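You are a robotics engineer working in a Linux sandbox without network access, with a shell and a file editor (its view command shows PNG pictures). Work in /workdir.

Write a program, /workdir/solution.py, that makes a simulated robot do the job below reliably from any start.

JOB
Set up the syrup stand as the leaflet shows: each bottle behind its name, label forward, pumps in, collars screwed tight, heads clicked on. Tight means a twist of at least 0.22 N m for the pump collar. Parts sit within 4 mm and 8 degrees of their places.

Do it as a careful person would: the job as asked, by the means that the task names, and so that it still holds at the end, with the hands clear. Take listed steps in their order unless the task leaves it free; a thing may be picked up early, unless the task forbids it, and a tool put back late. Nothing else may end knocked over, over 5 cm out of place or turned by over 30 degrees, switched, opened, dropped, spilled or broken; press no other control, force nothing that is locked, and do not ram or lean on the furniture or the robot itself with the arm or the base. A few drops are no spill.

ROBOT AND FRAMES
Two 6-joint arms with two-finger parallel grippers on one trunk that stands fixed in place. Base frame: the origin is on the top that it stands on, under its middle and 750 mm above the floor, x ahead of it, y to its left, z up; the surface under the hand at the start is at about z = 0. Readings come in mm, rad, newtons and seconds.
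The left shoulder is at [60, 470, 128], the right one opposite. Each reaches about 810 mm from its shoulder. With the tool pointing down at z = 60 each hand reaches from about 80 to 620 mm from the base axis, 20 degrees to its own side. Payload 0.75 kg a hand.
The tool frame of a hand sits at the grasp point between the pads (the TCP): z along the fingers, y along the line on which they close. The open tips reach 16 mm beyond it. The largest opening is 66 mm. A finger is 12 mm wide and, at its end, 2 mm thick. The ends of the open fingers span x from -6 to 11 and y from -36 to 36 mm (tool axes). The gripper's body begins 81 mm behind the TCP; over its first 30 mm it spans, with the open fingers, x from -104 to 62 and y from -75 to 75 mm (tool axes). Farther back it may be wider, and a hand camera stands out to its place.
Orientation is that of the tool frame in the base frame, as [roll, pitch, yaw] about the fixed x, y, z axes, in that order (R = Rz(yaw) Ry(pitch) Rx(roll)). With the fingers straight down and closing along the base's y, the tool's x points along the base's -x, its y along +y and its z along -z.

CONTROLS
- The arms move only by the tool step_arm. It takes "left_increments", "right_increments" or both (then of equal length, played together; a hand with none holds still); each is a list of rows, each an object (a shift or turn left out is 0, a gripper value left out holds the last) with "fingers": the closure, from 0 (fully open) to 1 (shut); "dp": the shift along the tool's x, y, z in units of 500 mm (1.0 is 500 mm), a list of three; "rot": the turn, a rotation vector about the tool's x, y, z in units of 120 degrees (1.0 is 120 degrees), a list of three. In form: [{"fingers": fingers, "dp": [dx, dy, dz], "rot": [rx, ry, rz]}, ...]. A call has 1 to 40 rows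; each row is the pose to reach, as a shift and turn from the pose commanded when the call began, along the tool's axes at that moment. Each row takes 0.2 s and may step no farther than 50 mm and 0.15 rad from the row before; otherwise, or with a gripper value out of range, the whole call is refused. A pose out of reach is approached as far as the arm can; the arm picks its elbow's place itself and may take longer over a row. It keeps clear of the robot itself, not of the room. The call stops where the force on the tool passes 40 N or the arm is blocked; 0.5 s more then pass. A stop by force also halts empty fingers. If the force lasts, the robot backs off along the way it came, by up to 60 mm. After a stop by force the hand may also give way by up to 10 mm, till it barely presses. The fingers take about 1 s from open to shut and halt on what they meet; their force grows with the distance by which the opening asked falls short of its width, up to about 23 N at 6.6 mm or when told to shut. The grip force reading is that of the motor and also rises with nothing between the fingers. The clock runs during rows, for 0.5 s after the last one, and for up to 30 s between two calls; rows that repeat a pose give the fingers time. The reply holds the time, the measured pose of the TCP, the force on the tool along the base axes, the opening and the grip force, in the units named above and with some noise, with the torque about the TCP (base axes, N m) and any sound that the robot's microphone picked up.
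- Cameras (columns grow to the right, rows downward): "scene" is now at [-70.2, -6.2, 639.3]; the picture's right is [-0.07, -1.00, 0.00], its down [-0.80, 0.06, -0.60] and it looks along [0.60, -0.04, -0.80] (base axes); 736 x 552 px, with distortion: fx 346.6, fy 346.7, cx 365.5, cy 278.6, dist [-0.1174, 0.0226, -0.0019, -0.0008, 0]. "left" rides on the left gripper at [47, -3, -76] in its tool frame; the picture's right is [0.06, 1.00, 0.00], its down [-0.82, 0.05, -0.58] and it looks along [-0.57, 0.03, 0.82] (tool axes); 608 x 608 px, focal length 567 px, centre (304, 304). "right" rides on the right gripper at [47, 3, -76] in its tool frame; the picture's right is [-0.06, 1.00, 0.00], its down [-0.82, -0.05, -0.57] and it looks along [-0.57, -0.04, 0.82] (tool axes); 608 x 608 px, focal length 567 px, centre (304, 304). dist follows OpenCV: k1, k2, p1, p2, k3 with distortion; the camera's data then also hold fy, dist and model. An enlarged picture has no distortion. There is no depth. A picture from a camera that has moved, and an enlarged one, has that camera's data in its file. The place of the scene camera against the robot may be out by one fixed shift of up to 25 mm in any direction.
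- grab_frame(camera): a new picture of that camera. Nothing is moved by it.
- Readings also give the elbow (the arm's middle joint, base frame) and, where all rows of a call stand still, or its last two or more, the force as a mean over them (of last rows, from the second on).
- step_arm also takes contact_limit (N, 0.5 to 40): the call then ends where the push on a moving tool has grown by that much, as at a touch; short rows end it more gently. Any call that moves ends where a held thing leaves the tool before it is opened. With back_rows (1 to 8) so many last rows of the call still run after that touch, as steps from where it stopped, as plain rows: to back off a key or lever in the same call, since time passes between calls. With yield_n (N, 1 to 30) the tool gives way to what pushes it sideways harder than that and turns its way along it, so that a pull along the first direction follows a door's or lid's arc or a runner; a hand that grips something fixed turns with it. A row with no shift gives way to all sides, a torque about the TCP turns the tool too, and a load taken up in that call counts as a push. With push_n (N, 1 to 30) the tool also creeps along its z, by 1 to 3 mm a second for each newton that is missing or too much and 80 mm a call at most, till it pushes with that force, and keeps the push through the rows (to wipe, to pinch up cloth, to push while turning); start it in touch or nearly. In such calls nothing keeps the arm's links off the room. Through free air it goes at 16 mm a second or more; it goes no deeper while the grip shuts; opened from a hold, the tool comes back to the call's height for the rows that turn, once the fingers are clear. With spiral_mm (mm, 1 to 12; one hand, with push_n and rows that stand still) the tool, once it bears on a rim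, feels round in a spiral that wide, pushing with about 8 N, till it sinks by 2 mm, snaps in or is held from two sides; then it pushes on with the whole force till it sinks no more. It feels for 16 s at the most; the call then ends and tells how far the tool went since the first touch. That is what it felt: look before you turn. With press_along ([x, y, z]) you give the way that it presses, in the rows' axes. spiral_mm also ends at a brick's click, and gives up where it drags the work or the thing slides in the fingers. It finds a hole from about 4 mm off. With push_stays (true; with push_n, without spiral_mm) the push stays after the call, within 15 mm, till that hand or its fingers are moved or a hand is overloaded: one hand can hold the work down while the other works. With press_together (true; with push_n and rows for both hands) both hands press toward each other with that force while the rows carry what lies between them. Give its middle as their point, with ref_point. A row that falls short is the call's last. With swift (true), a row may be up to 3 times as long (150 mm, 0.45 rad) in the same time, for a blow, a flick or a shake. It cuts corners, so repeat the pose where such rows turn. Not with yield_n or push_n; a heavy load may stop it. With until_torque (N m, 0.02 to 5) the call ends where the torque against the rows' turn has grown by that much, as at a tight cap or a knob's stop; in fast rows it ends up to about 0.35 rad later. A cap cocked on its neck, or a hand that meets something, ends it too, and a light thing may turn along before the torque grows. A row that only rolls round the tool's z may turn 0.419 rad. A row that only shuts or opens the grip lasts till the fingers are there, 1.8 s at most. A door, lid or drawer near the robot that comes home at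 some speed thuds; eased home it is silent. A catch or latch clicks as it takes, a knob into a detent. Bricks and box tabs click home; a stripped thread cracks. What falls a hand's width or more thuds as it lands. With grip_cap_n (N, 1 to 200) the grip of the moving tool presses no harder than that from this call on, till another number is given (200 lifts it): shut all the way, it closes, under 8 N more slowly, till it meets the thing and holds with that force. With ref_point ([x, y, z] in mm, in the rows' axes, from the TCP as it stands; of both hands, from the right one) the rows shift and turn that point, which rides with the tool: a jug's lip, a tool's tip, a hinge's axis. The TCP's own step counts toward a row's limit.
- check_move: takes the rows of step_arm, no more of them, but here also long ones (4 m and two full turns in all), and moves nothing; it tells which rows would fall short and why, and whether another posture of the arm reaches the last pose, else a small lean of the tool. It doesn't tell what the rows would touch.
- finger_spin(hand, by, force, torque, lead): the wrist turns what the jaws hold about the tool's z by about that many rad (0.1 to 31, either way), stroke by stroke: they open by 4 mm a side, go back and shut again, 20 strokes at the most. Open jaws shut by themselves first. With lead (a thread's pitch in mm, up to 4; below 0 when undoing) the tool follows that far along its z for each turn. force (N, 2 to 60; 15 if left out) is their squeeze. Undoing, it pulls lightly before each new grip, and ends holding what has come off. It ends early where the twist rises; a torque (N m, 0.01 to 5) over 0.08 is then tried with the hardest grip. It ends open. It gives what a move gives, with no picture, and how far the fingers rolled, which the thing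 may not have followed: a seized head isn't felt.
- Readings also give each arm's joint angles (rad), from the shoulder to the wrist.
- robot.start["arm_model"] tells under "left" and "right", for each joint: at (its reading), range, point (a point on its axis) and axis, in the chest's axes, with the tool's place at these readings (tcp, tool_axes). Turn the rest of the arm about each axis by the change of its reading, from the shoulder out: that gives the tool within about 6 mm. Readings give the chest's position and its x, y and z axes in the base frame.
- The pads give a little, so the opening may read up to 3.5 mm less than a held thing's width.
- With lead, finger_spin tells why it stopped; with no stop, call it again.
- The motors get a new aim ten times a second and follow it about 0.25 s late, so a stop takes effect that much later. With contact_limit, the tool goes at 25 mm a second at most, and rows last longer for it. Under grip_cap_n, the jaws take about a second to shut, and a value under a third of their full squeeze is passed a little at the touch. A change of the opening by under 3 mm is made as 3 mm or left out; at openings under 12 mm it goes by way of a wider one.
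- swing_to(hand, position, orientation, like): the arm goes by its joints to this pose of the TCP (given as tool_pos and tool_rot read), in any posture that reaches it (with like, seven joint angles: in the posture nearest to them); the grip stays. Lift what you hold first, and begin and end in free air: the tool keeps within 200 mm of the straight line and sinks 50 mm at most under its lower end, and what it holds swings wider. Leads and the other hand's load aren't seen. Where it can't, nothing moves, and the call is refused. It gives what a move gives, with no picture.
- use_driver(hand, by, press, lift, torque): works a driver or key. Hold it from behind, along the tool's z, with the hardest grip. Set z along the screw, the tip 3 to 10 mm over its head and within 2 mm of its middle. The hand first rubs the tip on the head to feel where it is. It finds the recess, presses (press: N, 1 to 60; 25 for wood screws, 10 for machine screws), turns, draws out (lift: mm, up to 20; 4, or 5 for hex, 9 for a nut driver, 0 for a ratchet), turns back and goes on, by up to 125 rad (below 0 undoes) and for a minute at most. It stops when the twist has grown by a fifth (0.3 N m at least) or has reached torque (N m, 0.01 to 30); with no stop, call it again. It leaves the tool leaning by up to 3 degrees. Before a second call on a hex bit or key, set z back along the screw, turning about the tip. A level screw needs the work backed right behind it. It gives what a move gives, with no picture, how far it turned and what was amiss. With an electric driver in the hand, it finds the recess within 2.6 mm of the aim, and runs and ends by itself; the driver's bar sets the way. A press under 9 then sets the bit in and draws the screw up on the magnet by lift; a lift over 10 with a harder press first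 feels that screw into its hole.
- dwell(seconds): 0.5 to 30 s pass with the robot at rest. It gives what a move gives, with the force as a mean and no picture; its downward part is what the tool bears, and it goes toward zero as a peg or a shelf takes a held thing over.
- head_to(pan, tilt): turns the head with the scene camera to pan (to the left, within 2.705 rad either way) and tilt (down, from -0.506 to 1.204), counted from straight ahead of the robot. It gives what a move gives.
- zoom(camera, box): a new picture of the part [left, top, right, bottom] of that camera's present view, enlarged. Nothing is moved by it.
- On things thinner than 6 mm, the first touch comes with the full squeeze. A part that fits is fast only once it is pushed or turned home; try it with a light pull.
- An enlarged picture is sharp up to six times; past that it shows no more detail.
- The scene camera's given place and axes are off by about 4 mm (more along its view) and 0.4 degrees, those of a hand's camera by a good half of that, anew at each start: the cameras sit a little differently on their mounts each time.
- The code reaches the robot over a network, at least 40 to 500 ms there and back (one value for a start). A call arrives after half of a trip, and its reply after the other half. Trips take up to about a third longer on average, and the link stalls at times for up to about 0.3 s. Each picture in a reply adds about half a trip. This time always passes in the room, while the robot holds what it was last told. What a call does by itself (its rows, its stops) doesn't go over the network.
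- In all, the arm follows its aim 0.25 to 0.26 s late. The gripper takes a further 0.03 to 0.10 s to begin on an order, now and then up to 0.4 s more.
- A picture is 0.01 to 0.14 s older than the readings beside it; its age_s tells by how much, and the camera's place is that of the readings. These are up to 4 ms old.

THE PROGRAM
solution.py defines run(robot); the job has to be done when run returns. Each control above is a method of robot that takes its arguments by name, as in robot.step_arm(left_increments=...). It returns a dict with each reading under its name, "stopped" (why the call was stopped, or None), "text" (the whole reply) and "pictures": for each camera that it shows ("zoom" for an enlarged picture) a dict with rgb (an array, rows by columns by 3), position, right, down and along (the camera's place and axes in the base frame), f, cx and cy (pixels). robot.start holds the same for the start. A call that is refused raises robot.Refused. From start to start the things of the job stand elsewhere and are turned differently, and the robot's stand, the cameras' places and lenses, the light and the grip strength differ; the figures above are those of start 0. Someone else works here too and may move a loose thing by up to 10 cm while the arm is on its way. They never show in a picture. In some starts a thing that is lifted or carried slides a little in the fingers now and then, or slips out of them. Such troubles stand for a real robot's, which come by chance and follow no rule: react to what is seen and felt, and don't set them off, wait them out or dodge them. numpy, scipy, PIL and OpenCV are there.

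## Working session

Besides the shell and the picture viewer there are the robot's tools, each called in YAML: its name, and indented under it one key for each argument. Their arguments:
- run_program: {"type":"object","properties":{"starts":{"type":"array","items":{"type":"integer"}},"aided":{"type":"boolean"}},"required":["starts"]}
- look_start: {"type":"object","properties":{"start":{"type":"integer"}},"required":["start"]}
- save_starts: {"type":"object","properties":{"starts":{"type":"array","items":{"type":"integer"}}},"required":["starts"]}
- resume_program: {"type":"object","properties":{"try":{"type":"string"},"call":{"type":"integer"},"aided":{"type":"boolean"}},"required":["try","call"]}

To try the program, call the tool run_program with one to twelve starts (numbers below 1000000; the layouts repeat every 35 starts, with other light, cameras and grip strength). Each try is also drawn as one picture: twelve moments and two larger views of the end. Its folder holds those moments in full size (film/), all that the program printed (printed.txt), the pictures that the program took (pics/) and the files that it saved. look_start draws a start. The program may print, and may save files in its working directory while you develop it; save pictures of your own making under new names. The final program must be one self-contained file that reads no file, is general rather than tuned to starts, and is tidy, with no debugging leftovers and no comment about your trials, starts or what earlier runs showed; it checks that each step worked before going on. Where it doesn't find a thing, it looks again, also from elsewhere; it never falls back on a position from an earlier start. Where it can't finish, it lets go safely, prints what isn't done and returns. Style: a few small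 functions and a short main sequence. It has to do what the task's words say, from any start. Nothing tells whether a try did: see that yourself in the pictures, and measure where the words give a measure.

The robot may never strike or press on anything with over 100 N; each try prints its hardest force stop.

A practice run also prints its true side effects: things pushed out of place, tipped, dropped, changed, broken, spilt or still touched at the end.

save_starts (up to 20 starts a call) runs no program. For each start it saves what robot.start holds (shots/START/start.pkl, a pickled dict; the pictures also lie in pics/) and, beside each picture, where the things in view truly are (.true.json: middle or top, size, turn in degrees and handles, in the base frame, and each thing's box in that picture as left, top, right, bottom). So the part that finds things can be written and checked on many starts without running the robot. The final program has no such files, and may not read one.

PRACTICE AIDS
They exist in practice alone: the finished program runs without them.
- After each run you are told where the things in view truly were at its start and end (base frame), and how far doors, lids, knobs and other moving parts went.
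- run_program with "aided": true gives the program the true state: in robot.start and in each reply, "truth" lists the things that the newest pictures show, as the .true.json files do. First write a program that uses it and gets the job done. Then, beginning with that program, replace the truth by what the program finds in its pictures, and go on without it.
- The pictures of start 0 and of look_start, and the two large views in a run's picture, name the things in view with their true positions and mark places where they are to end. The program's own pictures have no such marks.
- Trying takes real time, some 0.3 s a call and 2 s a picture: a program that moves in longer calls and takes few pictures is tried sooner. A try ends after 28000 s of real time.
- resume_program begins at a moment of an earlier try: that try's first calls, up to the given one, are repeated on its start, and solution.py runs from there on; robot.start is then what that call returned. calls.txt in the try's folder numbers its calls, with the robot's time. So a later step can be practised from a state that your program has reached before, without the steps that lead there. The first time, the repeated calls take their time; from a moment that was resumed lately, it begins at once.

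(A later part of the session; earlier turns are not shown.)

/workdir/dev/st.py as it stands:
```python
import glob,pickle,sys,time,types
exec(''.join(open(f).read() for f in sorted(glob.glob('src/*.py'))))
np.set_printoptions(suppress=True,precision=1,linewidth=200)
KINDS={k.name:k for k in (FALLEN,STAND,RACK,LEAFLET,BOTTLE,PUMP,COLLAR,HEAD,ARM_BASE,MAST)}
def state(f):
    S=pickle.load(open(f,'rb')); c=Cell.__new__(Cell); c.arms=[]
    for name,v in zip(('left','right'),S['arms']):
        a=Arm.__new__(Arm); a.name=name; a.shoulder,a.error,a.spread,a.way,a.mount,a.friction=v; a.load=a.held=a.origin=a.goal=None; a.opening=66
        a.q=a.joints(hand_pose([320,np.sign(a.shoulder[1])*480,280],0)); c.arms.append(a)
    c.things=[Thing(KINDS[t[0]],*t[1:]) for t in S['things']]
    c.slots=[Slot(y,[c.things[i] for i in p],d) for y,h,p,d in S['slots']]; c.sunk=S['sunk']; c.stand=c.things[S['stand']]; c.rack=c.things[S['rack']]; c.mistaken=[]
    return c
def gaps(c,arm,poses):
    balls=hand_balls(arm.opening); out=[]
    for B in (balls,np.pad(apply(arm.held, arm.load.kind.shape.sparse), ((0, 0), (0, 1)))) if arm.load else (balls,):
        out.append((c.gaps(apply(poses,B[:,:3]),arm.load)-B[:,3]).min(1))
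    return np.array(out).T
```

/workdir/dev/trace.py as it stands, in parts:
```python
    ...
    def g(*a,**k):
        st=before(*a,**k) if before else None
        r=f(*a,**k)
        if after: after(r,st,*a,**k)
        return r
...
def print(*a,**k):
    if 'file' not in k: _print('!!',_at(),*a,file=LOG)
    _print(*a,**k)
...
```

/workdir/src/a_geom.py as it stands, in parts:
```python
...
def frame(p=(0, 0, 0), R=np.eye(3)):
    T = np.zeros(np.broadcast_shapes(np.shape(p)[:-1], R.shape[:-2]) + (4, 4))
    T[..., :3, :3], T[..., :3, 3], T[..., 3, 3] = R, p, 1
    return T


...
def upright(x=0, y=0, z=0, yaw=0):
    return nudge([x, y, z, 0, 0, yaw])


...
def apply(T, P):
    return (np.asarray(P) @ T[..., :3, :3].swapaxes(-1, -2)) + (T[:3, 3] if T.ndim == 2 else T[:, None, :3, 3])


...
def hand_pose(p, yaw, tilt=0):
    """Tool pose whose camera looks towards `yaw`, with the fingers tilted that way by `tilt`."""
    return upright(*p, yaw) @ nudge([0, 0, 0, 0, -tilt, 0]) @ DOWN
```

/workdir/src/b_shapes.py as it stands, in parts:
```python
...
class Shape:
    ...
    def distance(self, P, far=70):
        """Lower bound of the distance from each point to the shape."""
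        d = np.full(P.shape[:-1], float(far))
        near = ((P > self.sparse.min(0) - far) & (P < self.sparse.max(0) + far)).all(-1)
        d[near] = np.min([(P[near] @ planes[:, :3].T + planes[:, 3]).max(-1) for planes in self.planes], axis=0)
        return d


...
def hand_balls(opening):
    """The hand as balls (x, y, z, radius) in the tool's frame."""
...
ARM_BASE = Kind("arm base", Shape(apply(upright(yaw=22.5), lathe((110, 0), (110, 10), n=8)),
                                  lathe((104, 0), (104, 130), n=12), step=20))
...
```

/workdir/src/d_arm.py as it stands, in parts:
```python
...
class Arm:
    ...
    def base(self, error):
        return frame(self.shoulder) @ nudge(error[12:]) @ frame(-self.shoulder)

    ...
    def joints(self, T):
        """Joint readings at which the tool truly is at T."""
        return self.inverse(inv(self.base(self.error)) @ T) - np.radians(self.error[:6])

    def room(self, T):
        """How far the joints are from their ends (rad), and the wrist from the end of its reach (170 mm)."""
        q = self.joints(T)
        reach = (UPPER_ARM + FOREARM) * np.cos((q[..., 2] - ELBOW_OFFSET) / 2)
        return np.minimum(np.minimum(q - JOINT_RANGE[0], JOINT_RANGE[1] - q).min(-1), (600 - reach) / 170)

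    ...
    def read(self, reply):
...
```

run_program:
  starts: [243,235,236,257,245,247,249,251,253,255,224,225]
  aided: true

```text
start 243: the program ran to its end; ended at 1111 s after 719 calls; force stops 0; side effects: none; picture: runs/041_start243/film.png
truly, at the start (base frame, mm): vanilla syrup middle [192.0, 200.0, 66.0], turned -101.0 degrees; dip pump middle [383.0, -255.0, 82.0], turned -90.0 degrees; cherry syrup middle [311.0, 126.0, 66.0], turned -108.0 degrees; dip pump middle [383.0, -310.0, 82.0], turned -90.0 degrees; mint syrup middle [174.0, -28.0, 66.0], turned -87.0 degrees; dip pump middle [383.0, -365.0, 82.0], turned -90.0 degrees; pump collar middle [80.0, -184.0, 10.0], turned -97.0 degrees; pump head middle [170.0, -389.0, 10.0], turned 19.0 degrees; pump collar middle [164.0, -252.0, 10.0], turned -95.0 degrees; pump head middle [239.0, -326.0, 10.0], turned -3.0 degrees; pump collar middle [318.0, -256.0, 10.0], turned -104.0 degrees; pump head middle [284.0, -368.0, 10.0], turned -6.0 degrees; crank middle [391.0, 401.0, 19.0], turned -93.0 degrees; domed thumb nut middle [333.0, 470.0, 10.0], turned -90.0 degrees; mill case middle [313.0, 610.0, 53.0], turned -90.0 degrees; mill leaflet middle [567.0, 610.0, 133.0], turned -90.0 degrees
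truly, at the end (base frame, mm): vanilla syrup middle [263.0, 5.0, 76.0], turned -90.0 degrees; dip pump middle [264.0, -165.0, 100.0], turned -93.0 degrees; cherry syrup middle [263.0, -80.0, 76.0], turned -92.0 degrees; dip pump middle [264.0, -80.0, 100.0], turned 71.0 degrees; mint syrup middle [264.0, -165.0, 76.0], turned -91.0 degrees; dip pump middle [262.0, 5.0, 100.0], turned -89.0 degrees; pump collar middle [263.0, 5.0, 140.0], turned -60.0 degrees; pump head middle [247.0, -165.0, 176.0], turned -90.0 degrees; pump collar middle [263.0, -80.0, 140.0], turned -108.0 degrees; pump head middle [246.0, 5.0, 176.0], turned -91.0 degrees; pump collar middle [264.0, -165.0, 140.0], turned -115.0 degrees; pump head middle [247.0, -81.0, 176.0], turned -89.0 degrees; mill case middle [313.0, 610.0, 53.0], turned -90.0 degrees; domed thumb nut middle [333.0, 470.0, 10.0], turned -90.0 degrees; thumb nut middle [263.0, 470.0, 9.0], turned -90.0 degrees; crank middle [391.0, 401.0, 19.0], turned -93.0 degrees

start 235: the program ran to its end; ended at 1147 s after 721 calls; force stops 0; side effects: none; picture: runs/041_start235/film.png
truly, at the start (base frame, mm): vanilla syrup middle [247.0, 154.0, 66.0], turned -94.0 degrees; dip pump middle [383.0, -305.0, 82.0], turned -90.0 degrees; cherry syrup middle [373.0, 107.0, 66.0], turned 34.0 degrees; dip pump middle [383.0, -360.0, 82.0], turned -90.0 degrees; mint syrup middle [282.0, 67.0, 66.0], turned -96.0 degrees; dip pump middle [383.0, -415.0, 82.0], turned -90.0 degrees; pump collar middle [163.0, -223.0, 10.0], turned -84.0 degrees; pump head middle [138.0, -353.0, 10.0], turned -101.0 degrees; pump collar middle [157.0, -286.0, 10.0], turned -113.0 degrees; pump head middle [194.0, -431.0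, 10.0], turned -22.0 degrees; pump collar middle [271.0, -306.0, 10.0], turned -107.0 degrees; pump head middle [261.0, -368.0, 10.0], turned 88.0 degrees; mill case middle [313.0, 560.0, 53.0], turned -90.0 degrees; thumb nut middle [263.0, 420.0, 9.0], turned -90.0 degrees; domed thumb nut middle [333.0, 420.0, 10.0], turned -90.0 degrees; thumb nut middle [198.0, 420.0, 9.0], turned -90.0 degrees
truly, at the end (base frame, mm): vanilla syrup middle [263.0, -44.0, 76.0], turned -91.0 degrees; dip pump middle [263.0, -215.0, 100.0], turned -94.0 degrees; cherry syrup middle [263.0, -130.0, 76.0], turned -92.0 degrees; dip pump middle [263.0, -130.0, 100.0], turned -94.0 degrees; mint syrup middle [263.0, -215.0, 76.0], turned -92.0 degrees; dip pump middle [264.0, -45.0, 100.0], turned -147.0 degrees; pump collar middle [263.0, -130.0, 140.0], turned -146.0 degrees; pump head middle [246.0, -215.0, 176.0], turned -90.0 degrees; pump collar middle [263.0, -44.0, 140.0], turned -124.0 degrees; pump head middle [246.0, -130.0, 176.0], turned -90.0 degrees; pump collar middle [263.0, -215.0, 140.0], turned -122.0 degrees; pump head middle [247.0, -45.0, 176.0], turned -90.0 degrees; mill case middle [313.0, 560.0, 53.0], turned -90.0 degrees; domed thumb nut middle [333.0, 420.0, 10.0], turned -90.0 degrees; thumb nut middle [263.0, 420.0, 9.0], turned -90.0 degrees; thumb nut middle [198.0, 420.0, 9.0], turned -90.0 degrees
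Trying again: the fingers met something on their way to a head.
Trying again: the fingers met something on their way to a head.

start 236: the program ran to its end; ended at 1141 s after 728 calls; force stops 0; side effects: none; picture: runs/041_start236/film.png
truly, at the start (base frame, mm): vanilla syrup middle [208.0, 188.0, 66.0], turned -172.0 degrees; dip pump middle [383.0, -255.0, 82.0], turned -90.0 degrees; cherry syrup middle [315.0, 155.0, 66.0], turned 130.0 degrees; dip pump middle [383.0, -310.0, 82.0], turned -90.0 degrees; mint syrup middle [119.0, 77.0, 66.0], turned -59.0 degrees; dip pump middle [383.0, -365.0, 82.0], turned -90.0 degrees; pump collar middle [152.0, -207.0, 10.0], turned -68.0 degrees; pump head middle [169.0, -292.0, 10.0], turned 3.0 degrees; pump collar middle [240.0, -291.0, 10.0], turned -70.0 degrees; pump head middle [242.0, -402.0, 10.0], turned -18.0 degrees; pump collar middle [327.0, -292.0, 10.0], turned -93.0 degrees; pump head middle [303.0, -369.0, 10.0], turned -21.0 degrees; crank middle [391.0, 401.0, 19.0], turned -93.0 degrees; domed thumb nut middle [333.0, 470.0, 10.0], turned -90.0 degrees; mill case middle [313.0, 610.0, 53.0], turned -90.0 degrees; mill leaflet middle [567.0, 610.0, 133.0], turned -90.0 degrees
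truly, at the end (base frame, mm): vanilla syrup middle [263.0, 5.0, 76.0], turned -89.0 degrees; dip pump middle [263.0, -165.0, 100.0], turned -92.0 degrees; cherry syrup middle [263.0, -80.0, 76.0], turned -92.0 degrees; dip pump middle [263.0, -81.0, 100.0], turned -31.0 degrees; mint syrup middle [263.0, -165.0, 76.0], turned -92.0 degrees; dip pump middle [263.0, 6.0, 100.0], turned -30.0 degrees; pump collar middle [263.0, -80.0, 140.0], turned -89.0 degrees; pump head middle [247.0, 6.0, 176.0], turned -91.0 degrees; pump collar middle [263.0, -165.0, 140.0], turned -82.0 degrees; pump head middle [246.0, -81.0, 176.0], turned -89.0 degrees; pump collar middle [263.0, 5.0, 140.0], turned -71.0 degrees; pump head middle [247.0, -165.0, 176.0], turned -91.0 degrees; mill case middle [313.0, 610.0, 53.0], turned -90.0 degrees; domed thumb nut middle [333.0, 470.0, 10.0], turned -90.0 degrees; thumb nut middle [263.0, 470.0, 9.0], turned -90.0 degrees; crank middle [391.0, 401.0, 19.0], turned -93.0 degrees
Trying again: a collar is not where it should be.

start 257: the program ran to its end; ended at 1312 s after 734 calls; force stops 0; side effects: none; picture: runs/041_start257/film.png
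truly, at the start (base frame, mm): vanilla syrup middle [293.0, 111.0, 66.0], turned 94.0 degrees; dip pump middle [383.0, -255.0, 82.0], turned -90.0 degrees; cherry syrup middle [408.0, 82.0, 66.0], turned 5.0 degrees; dip pump middle [383.0, -310.0, 82.0], turned -90.0 degrees; mint syrup middle [200.0, 126.0, 66.0], turned -92.0 degrees; dip pump middle [383.0, -365.0, 82.0], turned -90.0 degrees; pump collar middle [87.0, -174.0, 10.0], turned -52.0 degrees; pump head middle [91.0, -302.0, 10.0], turned 20.0 degrees; pump collar middle [169.0, -253.0, 10.0], turned -64.0 degrees; pump head middle [162.0, -343.0, 10.0], turned -10.0 degrees; pump collar middle [264.0, -272.0, 10.0], turned -91.0 degrees; pump head middle [298.0, -375.0, 10.0], turned 11.0 degrees; mill case middle [313.0, 610.0, 53.0], turned -90.0 degrees; thumb nut middle [263.0, 470.0, 9.0], turned -90.0 degrees; domed thumb nut middle [333.0, 470.0, 10.0], turned -90.0 degrees; thumb nut middle [198.0, 470.0, 9.0], turned -90.0 degrees
truly, at the end (base frame, mm): vanilla syrup middle [263.0, 5.0, 76.0], turned -92.0 degrees; dip pump middle [263.0, -164.0, 100.0], turned -87.0 degrees; cherry syrup middle [263.0, -80.0, 76.0], turned -92.0 degrees; dip pump middle [263.0, -80.0, 100.0], turned -46.0 degrees; mint syrup middle [262.0, -165.0, 76.0], turned -91.0 degrees; dip pump middle [263.0, 5.0, 100.0], turned -79.0 degrees; pump collar middle [263.0, 5.0, 140.0], turned -32.0 degrees; pump head middle [246.0, -80.0, 176.0], turned -90.0 degrees; pump collar middle [262.0, -165.0, 140.0], turned -70.0 degrees; pump head middle [247.0, 5.0, 176.0], turned -89.0 degrees; pump collar middle [263.0, -80.0, 140.0], turned -102.0 degrees; pump head middle [246.0, -164.0, 176.0], turned -90.0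 degrees; mill case middle [313.0, 610.0, 53.0], turned -90.0 degrees; domed thumb nut middle [333.0, 470.0, 10.0], turned -90.0 degrees; thumb nut middle [263.0, 470.0, 9.0], turned -90.0 degrees; crank middle [391.0, 401.0, 19.0], turned -93.0 degrees
Trying again: a collar is not where it should be.

start 245: the program ran to its end; ended at 1115 s after 722 calls; force stops 0; side effects: none; picture: runs/041_start245/film.png
truly, at the start (base frame, mm): vanilla syrup middle [267.0, 221.0, 66.0], turned -110.0 degrees; dip pump middle [383.0, -255.0, 82.0], turned -90.0 degrees; cherry syrup middle [362.0, 146.0, 66.0], turned -3.0 degrees; dip pump middle [383.0, -310.0, 82.0], turned -90.0 degrees; mint syrup middle [172.0, 86.0, 66.0], turned -109.0 degrees; dip pump middle [383.0, -365.0, 82.0], turned -90.0 degrees; pump collar middle [150.0, -246.0, 10.0], turned -127.0 degrees; pump head middle [63.0, -243.0, 10.0], turned -19.0 degrees; pump collar middle [245.0, -282.0, 10.0], turned -80.0 degrees; pump head middle [310.0, -261.0, 10.0], turned 27.0 degrees; pump collar middle [412.0, -139.0, 10.0], turned -57.0 degrees; pump head middle [217.0, -408.0, 10.0], turned -7.0 degrees; crank middle [391.0, 401.0, 19.0], turned -93.0 degrees; domed thumb nut middle [333.0, 470.0, 10.0], turned -90.0 degrees; mill case middle [313.0, 610.0, 53.0], turned -90.0 degrees; mill leaflet middle [567.0, 610.0, 133.0], turned -90.0 degrees
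truly, at the end (base frame, mm): vanilla syrup middle [263.0, 5.0, 76.0], turned -92.0 degrees; dip pump middle [263.0, -165.0, 100.0], turned -93.0 degrees; cherry syrup middle [263.0, -79.0, 76.0], turned -91.0 degrees; dip pump middle [263.0, -80.0, 100.0], turned -77.0 degrees; mint syrup middle [263.0, -165.0, 76.0], turned -92.0 degrees; dip pump middle [263.0, 5.0, 100.0], turned -44.0 degrees; pump collar middle [263.0, -79.0, 140.0], turned -137.0 degrees; pump head middle [246.0, -80.0, 176.0], turned -91.0 degrees; pump collar middle [263.0, 5.0, 140.0], turned -104.0 degrees; pump head middle [247.0, 5.0, 176.0], turned -92.0 degrees; pump collar middle [263.0, -165.0, 140.0], turned -119.0 degrees; pump head middle [246.0, -165.0, 176.0], turned -89.0 degrees; mill case middle [313.0, 610.0, 53.0], turned -90.0 degrees; domed thumb nut middle [333.0, 470.0, 10.0], turned -90.0 degrees; thumb nut middle [263.0, 470.0, 9.0], turned -90.0 degrees; crank middle [391.0, 401.0, 19.0], turned -93.0 degrees

start 247: the program ran to its end; ended at 1406 s after 727 calls; force stops 0; side effects: none; picture: runs/041_start247/film.png
truly, at the start (base frame, mm): vanilla syrup middle [344.0, 223.0, 66.0], turned -69.0 degrees; dip pump middle [383.0, -255.0, 82.0], turned -90.0 degrees; cherry syrup middle [340.0, 125.0, 66.0], turned -92.0 degrees; dip pump middle [383.0, -310.0, 82.0], turned -90.0 degrees; mint syrup middle [115.0, 9.0, 66.0], turned -105.0 degrees; dip pump middle [383.0, -365.0, 82.0], turned -90.0 degrees; pump collar middle [73.0, -246.0, 10.0], turned -111.0 degrees; pump head middle [172.0, -324.0, 10.0], turned 20.0 degrees; pump collar middle [150.0, -252.0, 10.0], turned -60.0 degrees; pump head middle [248.0, -328.0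, 10.0], turned -69.0 degrees; pump collar middle [326.0, -259.0, 10.0], turned -167.0 degrees; pump head middle [314.0, -331.0, 10.0], turned 11.0 degrees; crank middle [391.0, 401.0, 19.0], turned -93.0 degrees; domed thumb nut middle [333.0, 470.0, 10.0], turned -90.0 degrees; mill case middle [313.0, 610.0, 53.0], turned -90.0 degrees; mill leaflet middle [567.0, 610.0, 133.0], turned -90.0 degrees
truly, at the end (base frame, mm): vanilla syrup middle [263.0, 5.0, 76.0], turned -91.0 degrees; dip pump middle [263.0, -165.0, 100.0], turned -90.0 degrees; cherry syrup middle [263.0, -80.0, 76.0], turned -92.0 degrees; dip pump middle [263.0, 5.0, 100.0], turned -94.0 degrees; mint syrup middle [263.0, -165.0, 76.0], turned -92.0 degrees; dip pump middle [263.0, -80.0, 100.0], turned -51.0 degrees; pump collar middle [263.0, 5.0, 140.0], turned -101.0 degrees; pump head middle [247.0, -80.0, 176.0], turned -90.0 degrees; pump collar middle [263.0, -80.0, 140.0], turned -74.0 degrees; pump head middle [246.0, 5.0, 176.0], turned -91.0 degrees; pump collar middle [263.0, -165.0, 140.0], turned -176.0 degrees; pump head middle [247.0, -165.0, 176.0], turned -91.0 degrees; mill case middle [313.0, 610.0, 53.0], turned -90.0 degrees; domed thumb nut middle [333.0, 470.0, 10.0], turned -90.0 degrees; thumb nut middle [263.0, 470.0, 9.0], turned -90.0 degrees; thumb nut middle [198.0, 470.0, 9.0], turned -90.0 degrees

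start 249: the program ran to its end; ended at 1522 s after 724 calls; force stops 0; side effects: none; picture: runs/041_start249/film.png
truly, at the start (base frame, mm): vanilla syrup middle [292.0, 101.0, 66.0], turned 94.0 degrees; dip pump middle [383.0, -255.0, 82.0], turned -90.0 degrees; cherry syrup middle [390.0, 85.0, 66.0], turned -106.0 degrees; dip pump middle [383.0, -310.0, 82.0], turned -90.0 degrees; mint syrup middle [220.0, 109.0, 66.0], turned -95.0 degrees; dip pump middle [383.0, -365.0, 82.0], turned -90.0 degrees; pump collar middle [104.0, -263.0, 10.0], turned -74.0 degrees; pump head middle [183.0, -318.0, 10.0], turned -174.0 degrees; pump collar middle [379.0, -147.0, 10.0], turned -79.0 degrees; pump head middle [263.0, -386.0, 10.0], turned -19.0 degrees; pump collar middle [304.0, -253.0, 10.0], turned -82.0 degrees; pump head middle [321.0, -369.0, 10.0], turned 4.0 degrees; mill case middle [313.0, 610.0, 53.0], turned -90.0 degrees; thumb nut middle [263.0, 470.0, 9.0], turned -90.0 degrees; domed thumb nut middle [333.0, 470.0, 10.0], turned -90.0 degrees; thumb nut middle [198.0, 470.0, 9.0], turned -90.0 degrees
truly, at the end (base frame, mm): vanilla syrup middle [263.0, 5.0, 76.0], turned -92.0 degrees; dip pump middle [263.0, -165.0, 100.0], turned -91.0 degrees; cherry syrup middle [264.0, -79.0, 76.0], turned -90.0 degrees; dip pump middle [264.0, -80.0, 100.0], turned 56.0 degrees; mint syrup middle [263.0, -165.0, 76.0], turned -92.0 degrees; dip pump middle [264.0, 5.0, 100.0], turned -137.0 degrees; pump collar middle [263.0, 5.0, 140.0], turned -82.0 degrees; pump head middle [247.0, 6.0, 176.0], turned -91.0 degrees; pump collar middle [264.0, -79.0, 140.0], turned -146.0 degrees; pump head middle [247.0, -80.0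, 176.0], turned -90.0 degrees; pump collar middle [263.0, -165.0, 140.0], turned -84.0 degrees; pump head middle [246.0, -165.0, 176.0], turned -90.0 degrees; domed thumb nut middle [333.0, 470.0, 10.0], turned -90.0 degrees; thumb nut middle [263.0, 470.0, 9.0], turned -90.0 degrees; mill case middle [313.0, 610.0, 53.0], turned -90.0 degrees; crank middle [391.0, 401.0, 19.0], turned -93.0 degrees

start 251: the program ran to its end; ended at 1297 s after 734 calls; force stops 0; side effects: none; picture: runs/041_start251/film.png
truly, at the start (base frame, mm): vanilla syrup middle [279.0, 238.0, 66.0], turned 68.0 degrees; dip pump middle [383.0, -205.0, 82.0], turned -90.0 degrees; cherry syrup middle [385.0, 162.0, 66.0], turned -147.0 degrees; dip pump middle [383.0, -260.0, 82.0], turned -90.0 degrees; mint syrup middle [272.0, 151.0, 66.0], turned -77.0 degrees; dip pump middle [383.0, -315.0, 82.0], turned -90.0 degrees; pump collar middle [101.0, -177.0, 10.0], turned -93.0 degrees; pump head middle [158.0, -203.0, 10.0], turned 8.0 degrees; pump collar middle [251.0, -200.0, 10.0], turned 151.0 degrees; pump head middle [237.0, -327.0, 10.0], turned -41.0 degrees; pump collar middle [409.0, -104.0, 10.0], turned -87.0 degrees; pump head middle [315.0, -327.0, 10.0], turned -24.0 degrees; thumb nut middle [263.0, 520.0, 9.0], turned -90.0 degrees; grounds drawer middle [248.0, 409.0, 21.0], turned -86.0 degrees; domed thumb nut middle [333.0, 520.0, 10.0], turned -90.0 degrees; crank middle [391.0, 451.0, 19.0], turned -93.0 degrees
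truly, at the end (base frame, mm): vanilla syrup middle [263.0, 55.0, 76.0], turned -92.0 degrees; dip pump middle [263.0, -115.0, 100.0], turned -92.0 degrees; cherry syrup middle [263.0, -30.0, 76.0], turned -93.0 degrees; dip pump middle [263.0, -30.0, 100.0], turned -93.0 degrees; mint syrup middle [262.0, -115.0, 76.0], turned -91.0 degrees; dip pump middle [263.0, 55.0, 100.0], turned -49.0 degrees; pump collar middle [263.0, 55.0, 140.0], turned -43.0 degrees; pump head middle [247.0, -30.0, 176.0], turned -90.0 degrees; pump collar middle [262.0, -115.0, 140.0], turned 108.0 degrees; pump head middle [247.0, 56.0, 176.0], turned -92.0 degrees; pump collar middle [263.0, -30.0, 140.0], turned -91.0 degrees; pump head middle [246.0, -115.0, 176.0], turned -90.0 degrees; domed thumb nut middle [333.0, 520.0, 10.0], turned -90.0 degrees; thumb nut middle [263.0, 520.0, 9.0], turned -90.0 degrees; crank middle [391.0, 451.0, 19.0], turned -93.0 degrees; grounds drawer middle [248.0, 409.0, 21.0], turned -86.0 degrees
Trying again: a collar is not where it should be.

start 253: the program ran to its end; ended at 1274 s after 695 calls; force stops 0; side effects: none; picture: runs/041_start253/film.png
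truly, at the start (base frame, mm): vanilla syrup middle [287.0, 134.0, 66.0], turned -156.0 degrees; dip pump middle [383.0, -255.0, 82.0], turned -90.0 degrees; cherry syrup middle [386.0, 6.0, 66.0], turned -74.0 degrees; dip pump middle [383.0, -310.0, 82.0], turned -90.0 degrees; mint syrup middle [107.0, 108.0, 66.0], turned -65.0 degrees; dip pump middle [383.0, -365.0, 82.0], turned -90.0 degrees; pump collar middle [158.0, -203.0, 10.0], turned -118.0 degrees; pump head middle [150.0, -297.0, 10.0], turned -124.0 degrees; pump collar middle [253.0, -266.0, 10.0], turned 33.0 degrees; pump head middle [217.0, -367.0, 10.0], turned -11.0 degrees; pump collar middle [445.0, -232.0, 10.0], turned -112.0 degrees; pump head middle [331.0, -385.0, 10.0], turned 10.0 degrees; crank middle [391.0, 401.0, 19.0], turned -93.0 degrees; domed thumb nut middle [333.0, 470.0, 10.0], turned -90.0 degrees; mill case middle [313.0, 610.0, 53.0], turned -90.0 degrees; mill leaflet middle [567.0, 610.0, 133.0], turned -90.0 degrees
truly, at the end (base frame, mm): vanilla syrup middle [263.0, 5.0, 76.0], turned -92.0 degrees; dip pump middle [263.0, -165.0, 100.0], turned -93.0 degrees; cherry syrup middle [264.0, -79.0, 76.0], turned -91.0 degrees; dip pump middle [264.0, -79.0, 100.0], turned -121.0 degrees; mint syrup middle [263.0, -165.0, 76.0], turned -93.0 degrees; dip pump middle [263.0, 5.0, 100.0], turned -89.0 degrees; pump collar middle [263.0, 5.0, 140.0], turned -69.0 degrees; pump head middle [247.0, -79.0, 176.0], turned -91.0 degrees; pump collar middle [264.0, -79.0, 140.0], turned 23.0 degrees; pump head middle [246.0, 6.0, 176.0], turned -91.0 degrees; pump collar middle [263.0, -165.0, 140.0], turned -124.0 degrees; pump head middle [246.0, -165.0, 176.0],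 turned -90.0 degrees; domed thumb nut middle [333.0, 470.0, 10.0], turned -90.0 degrees; mill case middle [313.0, 610.0, 53.0], turned -90.0 degrees; thumb nut middle [263.0, 470.0, 9.0], turned -90.0 degrees; crank middle [391.0, 401.0, 19.0], turned -93.0 degrees

start 255: the program ran to its end; ended at 1426 s after 729 calls; force stops 0; side effects: none; picture: runs/041_start255/film.png
truly, at the start (base frame, mm): vanilla syrup middle [324.0, 176.0, 66.0], turned 26.0 degrees; dip pump middle [383.0, -255.0, 82.0], turned -90.0 degrees; cherry syrup middle [389.0, 92.0, 66.0], turned -51.0 degrees; dip pump middle [383.0, -310.0, 82.0], turned -90.0 degrees; mint syrup middle [140.0, 24.0, 66.0], turned -75.0 degrees; dip pump middle [383.0, -365.0, 82.0], turned -90.0 degrees; pump collar middle [79.0, -190.0, 10.0], turned -67.0 degrees; pump head middle [176.0, -342.0, 10.0], turned -16.0 degrees; pump collar middle [148.0, -245.0, 10.0], turned -83.0 degrees; pump head middle [273.0, -273.0, 10.0], turned 21.0 degrees; pump collar middle [352.0, -138.0, 10.0], turned -89.0 degrees; pump head middle [438.0, -254.0, 10.0], turned -2.0 degrees; mill case middle [313.0, 610.0, 53.0], turned -90.0 degrees; thumb nut middle [263.0, 470.0, 9.0], turned -90.0 degrees; domed thumb nut middle [333.0, 470.0, 10.0], turned -90.0 degrees; thumb nut middle [198.0, 470.0, 9.0], turned -90.0 degrees
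truly, at the end (base frame, mm): vanilla syrup middle [263.0, 5.0, 76.0], turned -92.0 degrees; dip pump middle [263.0, -165.0, 100.0], turned -88.0 degrees; cherry syrup middle [262.0, -81.0, 76.0], turned -90.0 degrees; dip pump middle [263.0, 5.0, 100.0], turned -48.0 degrees; mint syrup middle [263.0, -166.0, 76.0], turned -90.0 degrees; dip pump middle [263.0, -80.0, 100.0], turned -105.0 degrees; pump collar middle [263.0, 5.0, 140.0], turned -41.0 degrees; pump head middle [246.0, -80.0, 176.0], turned -90.0 degrees; pump collar middle [262.0, -81.0, 140.0], turned -90.0 degrees; pump head middle [247.0, 5.0, 176.0], turned -91.0 degrees; pump collar middle [263.0, -166.0, 140.0], turned -116.0 degrees; pump head middle [247.0, -165.0, 176.0], turned -93.0 degrees; mill case middle [313.0, 610.0, 53.0], turned -90.0 degrees; domed thumb nut middle [333.0, 470.0, 10.0], turned -90.0 degrees; thumb nut middle [263.0, 470.0, 9.0], turned -90.0 degrees; crank middle [391.0, 401.0, 19.0], turned -93.0 degrees
Trying again: a collar is not where it should be.
Trying again: a head is not where it should be.

start 224: the program ran to its end; ended at 1488 s after 735 calls; force stops 0; side effects: none; picture: runs/041_start224/film.png
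truly, at the start (base frame, mm): vanilla syrup middle [336.0, 225.0, 66.0], turned -73.0 degrees; dip pump middle [383.0, -255.0, 82.0], turned -90.0 degrees; cherry syrup middle [355.0, 47.0, 66.0], turned -68.0 degrees; dip pump middle [383.0, -310.0, 82.0], turned -90.0 degrees; mint syrup middle [184.0, 108.0, 66.0], turned -100.0 degrees; dip pump middle [383.0, -365.0, 82.0], turned -90.0 degrees; pump collar middle [183.0, -290.0, 10.0], turned -119.0 degrees; pump head middle [81.0, -280.0, 10.0], turned -22.0 degrees; pump collar middle [166.0, -214.0, 10.0], turned -93.0 degrees; pump head middle [194.0, -368.0, 10.0], turned 12.0 degrees; pump collar middle [270.0, -273.0, 10.0], turned -87.0 degrees; pump head middle [330.0, -345.0, 10.0], turned -3.0 degrees; crank middle [391.0, 401.0, 19.0], turned -93.0 degrees; domed thumb nut middle [333.0, 470.0, 10.0], turned -90.0 degrees; mill case middle [313.0, 610.0, 53.0], turned -90.0 degrees; mill leaflet middle [567.0, 610.0, 133.0], turned -90.0 degrees
truly, at the end (base frame, mm): vanilla syrup middle [263.0, 5.0, 76.0], turned -92.0 degrees; dip pump middle [263.0, -164.0, 100.0], turned -93.0 degrees; cherry syrup middle [263.0, -80.0, 76.0], turned -91.0 degrees; dip pump middle [263.0, -80.0, 100.0], turned -51.0 degrees; mint syrup middle [263.0, -165.0, 76.0], turned -92.0 degrees; dip pump middle [263.0, 5.0, 100.0], turned -2.0 degrees; pump collar middle [263.0, -80.0, 140.0], turned -126.0 degrees; pump head middle [247.0, -80.0, 176.0], turned -89.0 degrees; pump collar middle [263.0, 5.0, 140.0], turned -98.0 degrees; pump head middle [246.0, -165.0, 176.0], turned -89.0 degrees; pump collar middle [263.0, -165.0, 140.0], turned -115.0 degrees; pump head middle [247.0, 5.0, 176.0], turned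 -91.0 degrees; domed thumb nut middle [333.0, 470.0, 10.0], turned -90.0 degrees; mill case middle [313.0, 610.0, 53.0], turned -90.0 degrees; thumb nut middle [263.0, 470.0, 9.0], turned -90.0 degrees; crank middle [391.0, 401.0, 19.0], turned -93.0 degrees
Trying again: a head is not where it should be.

start 225: the program ran to its end; ended at 1649 s after 808 calls; force stops 0; side effects: none; picture: runs/041_start225/film.png
truly, at the start (base frame, mm): vanilla syrup middle [190.0, 266.0, 66.0], turned -110.0 degrees; dip pump middle [383.0, -205.0, 82.0], turned -90.0 degrees; cherry syrup middle [395.0, 112.0, 66.0], turned 86.0 degrees; dip pump middle [383.0, -260.0, 82.0], turned -90.0 degrees; mint syrup middle [146.0, 154.0, 66.0], turned -75.0 degrees; dip pump middle [383.0, -315.0, 82.0], turned -90.0 degrees; pump collar middle [125.0, -183.0, 10.0], turned -74.0 degrees; pump head middle [199.0, -319.0, 10.0], turned -11.0 degrees; pump collar middle [268.0, -214.0, 10.0], turned -89.0 degrees; pump head middle [340.0, -198.0, 10.0], turned 2.0 degrees; pump collar middle [344.0, -118.0, 10.0], turned -102.0 degrees; pump head middle [299.0, -309.0, 10.0], turned -7.0 degrees; syrup stand middle [263.0, -30.0, 17.0], turned -90.0 degrees; syrup leaflet middle [537.0, -23.0, 133.0], turned -90.0 degrees
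truly, at the end (base frame, mm): vanilla syrup middle [263.0, 55.0, 76.0], turned -92.0 degrees; dip pump middle [264.0, -115.0, 100.0], turned -91.0 degrees; cherry syrup middle [263.0, -30.0, 76.0], turned -92.0 degrees; dip pump middle [263.0, -30.0, 100.0], turned -139.0 degrees; mint syrup middle [264.0, -114.0, 76.0], turned -91.0 degrees; dip pump middle [263.0, 55.0, 100.0], turned -44.0 degrees; pump collar middle [263.0, 55.0, 140.0], turned -65.0 degrees; pump head middle [246.0, -30.0, 176.0], turned -91.0 degrees; pump collar middle [263.0, -30.0, 140.0], turned -112.0 degrees; pump head middle [247.0, 56.0, 176.0], turned -91.0 degrees; pump collar middle [264.0, -114.0, 140.0], turned -69.0 degrees; pump head middle [247.0, -114.0, 176.0], turned -91.0 degrees; domed thumb nut middle [333.0, 520.0, 10.0], turned -90.0 degrees; crank middle [391.0, 451.0, 19.0], turned -93.0 degrees; thumb nut middle [263.0, 520.0, 9.0], turned -90.0 degrees; grounds drawer middle [248.0, 409.0, 21.0], turned -86.0 degrees
```

```bash
cd /workdir; python3 tmp/summ.py 'runs/041*' | cut -c1-220; grep -n -B14 -A3 "fingers met" runs/041_start235/log.txt | cut -c1-200
```

```text
041_start224  b:1 b:2 b:1 p:-0 p:-2 p:-1 c:0 c:16 c:0 h:! a head is not where it sh! h:1 h:1 h:0,1, 
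      twist 0.32--0.02/3 0.38-0.01/3 0.35--0.01/3 heard snap snap snap
041_start225  b:0,0,-1 b:-1 b:-1 p:-1 p:-1 p:-1 c:16 c:-0 c:-1 h:2 h:0 h:3,4,-0, 
      twist 0.46-0.05/3 0.43--0.00/3 0.45--0.02/3 heard snap snap snap
041_start235  b:0 b:-0 b:2 p:-1 p:-1 p:-1 c:0 c:16 c:2 h:0 h:! the fingers met something! h:! the fingers met something! h:0 h:1, 
      twist 0.37-0.01/3 0.30--0.04/3 0.57--0.02/3 heard snap snap snap
041_start236  b:0 b:-0 b:-0 p:-1 p:-2 p:-2 c:! a collar is not where it ! c:4 c:1 c:0 h:1 h:1 h:0, 
      twist 0.44-0.01/3 0.42-0.02/3 0.35--0.02/3 heard snap snap snap
041_start243  b:-1 b:0 b:2 p:0 p:-1 p:-0 c:0 c:0 c:0 h:1 h:1 h:4,-0, 
      twist 0.30--0.04/3 0.36-0.02/3 0.37-0.04/3 heard snap snap snap
041_start245  b:0,0 b:-0 b:1 p:0 p:-0 p:-1 c:16 c:1 c:0 h:1 h:2 h:0, 
      twist 0.43-0.06/3 0.37-0.04/3 0.47-0.06/3 heard snap snap snap
041_start247  b:0,-1 b:2 b:3 p:-0 p:-2 p:-0 c:1 c:-1 c:-0 h:1 h:2 h:1, 
      twist 0.38-0.00/3 0.42-0.02/3 0.39-0.01/3 heard snap snap snap
041_start249  b:-0 b:1 b:-0 p:-1 p:-2 p:-0 c:16 c:-0 c:-0 h:2 h:5,1 h:0, 
      twist 0.37--0.00/3 0.36-0.02/3 0.43--0.01/3 heard snap snap snap
041_start251  b:-0 b:1 b:-0 p:-1 p:-1 p:-1 c:0 c:! a collar is not where it ! c:0 c:-1 h:1 h:2 h:4,-0, 
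      twist 0.38-0.04/3 0.37-0.04/3 0.40--0.01/3 heard snap snap snap
041_start253  b:0 b:0 b:-1 p:-0 p:-2 p:0 c:0 c:0 c:1 h:1 h:0 h:0, 
      twist 0.44--0.00/3 0.45-0.05/3 0.38--0.04/3 heard snap snap snap
041_start255  b:-0 b:1 b:1 p:-1 p:-2 p:-0 c:0 c:-0 c:! a collar is not where it ! c:-1 h:4,0 h:2 h:! a head is not where it sh! h:-0, 
      twist 0.36-0.02/3 0.36-0.02/3 0.32--0.02/3 heard snap snap snap
041_start257  b:1 b:-1 b:-1 p:-0 p:-2 p:-1 c:! a collar is not where it ! c:-0 c:16 c:0 h:3,-0 h:-1 h:-0, 
      twist 0.38-0.03/3 0.37-0.02/3 0.45-0.04/3 heard snap snap snap
420-    #564 t898 gauge H o188_head (254.5 -48.3 185.0 yaw 180 lean 0.1) moved [ 0.  -0.   0.1] [0.1 0.1 0. ] sup 0.87 ERR [ 1.3 -1.1  1. ] yaw -0 TILT 0
421-    #564 t898 gauge H o189_head (254.5 -48.3 185.0 yaw 180 lean 0.1) moved [ 0. -0.  0.] [0.  0.1 0.1] sup 0.86 ERR [ 1.3 -1.1  1. ] yaw -0 TILT 0
422-     #566 t901 settle 2 [0.  0.6 1.7]
423-     #575 t910 creep 9  off [0.2 1.1 4.2] z/F 15.9/3 12.2/1 11.6/2 8.4/3 7.9/2 7.4/5 6.6/7 4.5/11 4.2/5 lat 0.4 0.3 0.4 0.5 1.1
424-    #576 t910 gauge H o190_head (255.9 -46.3 171.4 yaw 180 lean 0.4) moved [ 0. -0.  0.] [ 0.1 -0.   0.1] sup 0.84 ERR [ 0.6 -1.1  0.3] yaw -0 TILT 0
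425-    #576 t910 gauge H o191_head (255.9 -46.3 171.3 yaw 180 lean 0.4) moved [ 0.1 -0.  -0. ] [ 0.2 -0.   0.1] sup 0.84 ERR [ 0.6 -1.1  0.2] yaw -0 TILT 0
426-    #580 t917 sight H o192_head (255.9 -47.4 170.7 yaw 180 lean 0.4) moved [ 0.2 -0.1 -0.1] [-0.3  0.4  0.2] sup 0.89 ERR [ 0.6 -1.2 -0.4] yaw -0 TILT 0
427-== #580 t917 head on 0
428-   #580 t917 PICK head (190.2 -416.4 -0.4 yaw -116 lean 0.0) cost 17
429-   #582 t926 travel right (195.7 -408.8 65.0 yaw 54 tilt 10)
430-    #583 t926 sight H o193_head (190.1 -416.2 -0.7 yaw -113 lean 0.0) moved [-0.1  0.1 -0.4] [ 0.  -0.   3.6] sup 0.93 ERR [-2.   0.7 -0.7] yaw -1 TILT 0
431-      [586 step_arm t=930] right hand out of reach, approached as far as the arm can: row 1 (row 1: the arm would meet the robot's body; short by 4.0 mm and 0.0 rad)  
432-      [587 step_arm t=931] right hand out of reach, approached as far as the arm can: row 1 (row 1: the arm would meet the robot's body; short by 4.0 mm and 0.0 rad)  
433-     #587 t931 creep 3  off [ 0.6  2.4 17.2] z/F 18.2/4 17.3/4 17.2/4 lat 2.5 2.6 2.4
434:!! #587 t931 Trying again: the fingers met something on their way to a head.
435-    #591 t940 track S o194_stand (254.7 -131.2 0.0 yaw -0 lean 0.0) moved [-0. -0.  0.] [ 0. -0. -0.] sup 0.90 
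436-== #593 t940 head on -85
437-   #593 t940 PICK head (144.2 -356.2 -0.2 yaw 168 lean 0.0) cost 46
438-   #595 t949 travel right (153.4 -354.9 65.1 yaw 8 tilt 10)
439-    #596 t949 sight H o195_head (144.1 -356.8 -0.0 yaw 169 lean 0.0) moved [-0.2 -0.6  0.2] [-0.   0.   1.1] sup 0.94 ERR [-1.8  0.6 -0. ] yaw 0 TILT 0
440-      [598 step_arm t=952] right hand out of reach, approached as far as the arm can: row 1 (row 1: the arm would meet the robot's body; short by 5.0 mm and 0.0 rad)  
441-      [599 step_arm t=953] right hand out of reach, approached as far as the arm can: row 1 (row 1: the arm would meet the robot's body; short by 4.0 mm and 0.0 rad)  
442-      [600 step_arm t=954] right hand out of reach, approached as far as the arm can: row 2 (row 2: the arm would meet the robot's body; short by 7.0 mm and 0.0 rad)  
443-     #600 t954 creep 3  off [ 5.5  1.8 26.3] z/F 26.5/4 26.4/3 26.3/2 lat 6.0 5.9 5.8
444:!! #600 t954 Trying again: the fingers met something on their way to a head.
445-    #604 t962 track S o196_stand (254.7 -131.2 0.0 yaw -0 lean 0.0) moved [-0. -0.  0.] [ 0.  -0.  -0.1] sup 0.90 
446-== #606 t962 head on 0
447-   #606 t962 PICK head (190.1 -416.2 -0.7 yaw -113 lean 0.0) cost 75
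```

```bash
cd /workdir && grep -l "meet the robot" runs/0[34]*/log.txt; cat > tmp/body.py <<'EOF'
exec(open('dev/st.py').read())
import glob
fs=sorted(glob.glob('runs/041_start235/state*.pkl')); print(fs[-12:])
c=state([f for f in fs if '0580' in f][0]); arm=c.arms[1]; print(arm.shoulder,(arm.base(arm.error)@frame(arm.shoulder))[:3,3])
B=hand_balls(56); Tb=arm.base(arm.error)@upright(*arm.shoulder[:2])
for p,yaw,tilt in (((190.1,-416.2,20+1),54,10),((148,-356,30),8,10)):
    T=hand_pose(p,yaw,tilt); P=apply(T,B[:,:3]); g=ARM_BASE.shape.distance(apply(inv(Tb),P))-B[:,3]; i=np.argsort(g)[:4]
    print(g[i],B[i],apply(inv(Tb),P)[i],np.round(arm.joints(T),2)*57.3,arm.room(T),sep='\n')
EOF
python3 tmp/body.py; sed -n 446,470p runs/041_start235/log.txt | cut -c1-170 | grep -v gauge; grep -n "PICK head" runs/041_start235/log.txt;  grep -n "travel right" runs/041_start235/log.txt | tail -12
```

```text
runs/033_start155/log.txt
runs/035_start186/log.txt
runs/036_start200/log.txt
runs/041_start235/log.txt
['runs/041_start235/state0375.pkl', 'runs/041_start235/state0413.pkl', 'runs/041_start235/state0459.pkl', 'runs/041_start235/state0503.pkl', 'runs/041_start235/state0544.pkl', 'runs/041_start235/state0580.pkl', 'runs/041_start235/state0593.pkl', 'runs/041_start235/state0606.pkl', 'runs/041_start235/state0636.pkl', 'runs/041_start235/state0667.pkl', 'runs/041_start235/state0687.pkl', 'runs/041_start235/state0704.pkl']
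[  60.1 -470.2  128. ] [  39.4 -470.5  127.7]
[-11.4  -7.    0.5   1.1]
[[  12.   58.  -88.   20.]
 [  48.    0.  -84.   18.]
 [  14.   47.  -58.   13.]
 [   0.    0. -135.   40.]]
[[ 87.8  66.5 105.6]
 [114.2   4.4  95.2]
 [ 98.4  62.8  75.7]
 [137.1  35.3 153.7]]
[ 12.  -28.1 160.4  10.9  43.  -49.9]
0.24602595411641515
[-19.2  -3.9  -3.1  -1.4]
[[  12.  -58.  -88.   20.]
 [  48.    0.  -84.   18.]
 [  14.  -47.  -58.   13.]
 [   0.    0. -135.   40.]]
[[ 89.8  53.3 114.6]
 [ 47.2 105.9 104.7]
 [ 91.3  64.8  84.7]
 [ 85.6 111.1 163.1]]
[ 56.2 -30.4 159.9 -10.3  47.   55. ]
0.26246300634607733
== #606 t962 head on 0
   #606 t962 PICK head (190.1 -416.2 -0.7 yaw -113 lean 0.0) cost 75
   #608 t970 travel right (199.0 -413.4 64.6 yaw 17 tilt 10)
    #609 t970 sight H o197_head (189.8 -416.5 -0.4 yaw -113 lean 0.0) moved [-0.2 -0.2  0.3] [ 0.  -0.  -0.3] sup 0.87 ERR [-2.3  0.5 -0.4] yaw -1 TILT 0
     #613 t976 creep 3  off [0.6 0.6 0.5] z/F 17.6/4 9.4/3 0.5/4 lat 3.1 1.0 0.8
    #614 t976 sight H o198_head (189.6 -416.8 0.0 yaw -113 lean 0.0) moved [-0.3 -0.3  0.5] [ 0.   0.  -0.5] sup 0.81 ERR [-2.7  0.2  0. ] yaw -1 TILT 0
     #614 t976 settle 0 [0.7 0.9 0. ]
   #617 t981 PICKED head right open 22.8 grip pt [ 2.6 -0.4  9.2]
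   #618 t987 travel right (274.9 -147.7 232.1 yaw -36 tilt 10)
    #619 t987 track S o201_stand (254.7 -131.2 0.0 yaw -0 lean 0.0) moved [-0. -0.  0.] [ 0. -0. -0.] sup 0.90 ERR [-0. -0.  0.] yaw 180 TILT 0
    #620 t987 take_aim H o204_collar (254.0 -132.2 132.1 yaw -0 lean 0.0) moved [-1.4 -0.7  0.6] [-0. -0. -0.] sup 0.96 ERR [-0.7 -1.   1.6] yaw 0 TILT 0
     #624 t994 settle 1 [ 0.4 -0.2  0.4]
     #631 t1002 creep 7  off [0.2 0.4 4.3] z/F 15.7/4 10.9/2 10.5/3 7.9/3 6.6/5 4.5/9 4.3/-1 lat 0.2 0.4 0.5 0.4 0.5
    #636 t1008 sight H o209_head (253.9 -132.0 171.7 yaw 180 lean 0.3) moved [-0.1  0.2  0.1] [0.  0.3 0. ] sup 0.93 ERR [-0.4 -0.7 -0.4] yaw -0 TILT 0
== #636 t1008 head on -85
   halfway 92.47 (150.0 -80.0 0.0 yaw 180 lean 0.0)
   #636 t1008 PICK head (144.1 -356.8 -0.0 yaw 169 lean 0.0) cost 113
406:   #544 t860 PICK head (234.6 -368.7 -0.2 yaw -1 lean 0.0) cost 22
428:   #580 t917 PICK head (190.2 -416.4 -0.4 yaw -116 lean 0.0) cost 17
437:   #593 t940 PICK head (144.2 -356.2 -0.2 yaw 168 lean 0.0) cost 46
447:   #606 t962 PICK head (190.1 -416.2 -0.7 yaw -113 lean 0.0) cost 75
470:   #636 t1008 PICK head (144.1 -356.8 -0.0 yaw 169 lean 0.0) cost 113
379:   #505 t800 travel right (251.9 -217.2 203.0 yaw 53 tilt 0)
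407:   #546 t869 travel right (234.6 -368.7 65.3 yaw 169 tilt 0)
415:   #559 t893 travel right (269.7 -49.9 232.0 yaw -10 tilt 1)
429:   #582 t926 travel right (195.7 -408.8 65.0 yaw 54 tilt 10)
438:   #595 t949 travel right (153.4 -354.9 65.1 yaw 8 tilt 10)
448:   #608 t970 travel right (199.0 -413.4 64.6 yaw 17 tilt 10)
456:   #618 t987 travel right (274.9 -147.7 232.1 yaw -36 tilt 10)
471:   #639 t1034 travel right (135.1 -330.8 60.1 yaw 109 tilt 30)
479:   #650 t1051 travel right (216.2 -182.7 232.2 yaw 140 tilt 30)
492:   #669 t1080 travel right (255.9 -47.4 231.0 yaw 65 tilt 0)
499:   #689 t1105 travel right (253.9 -132.0 231.0 yaw 60 tilt 0)
506:   #706 t1126 travel right (253.6 -215.7 231.0 yaw 53 tilt 0)
```

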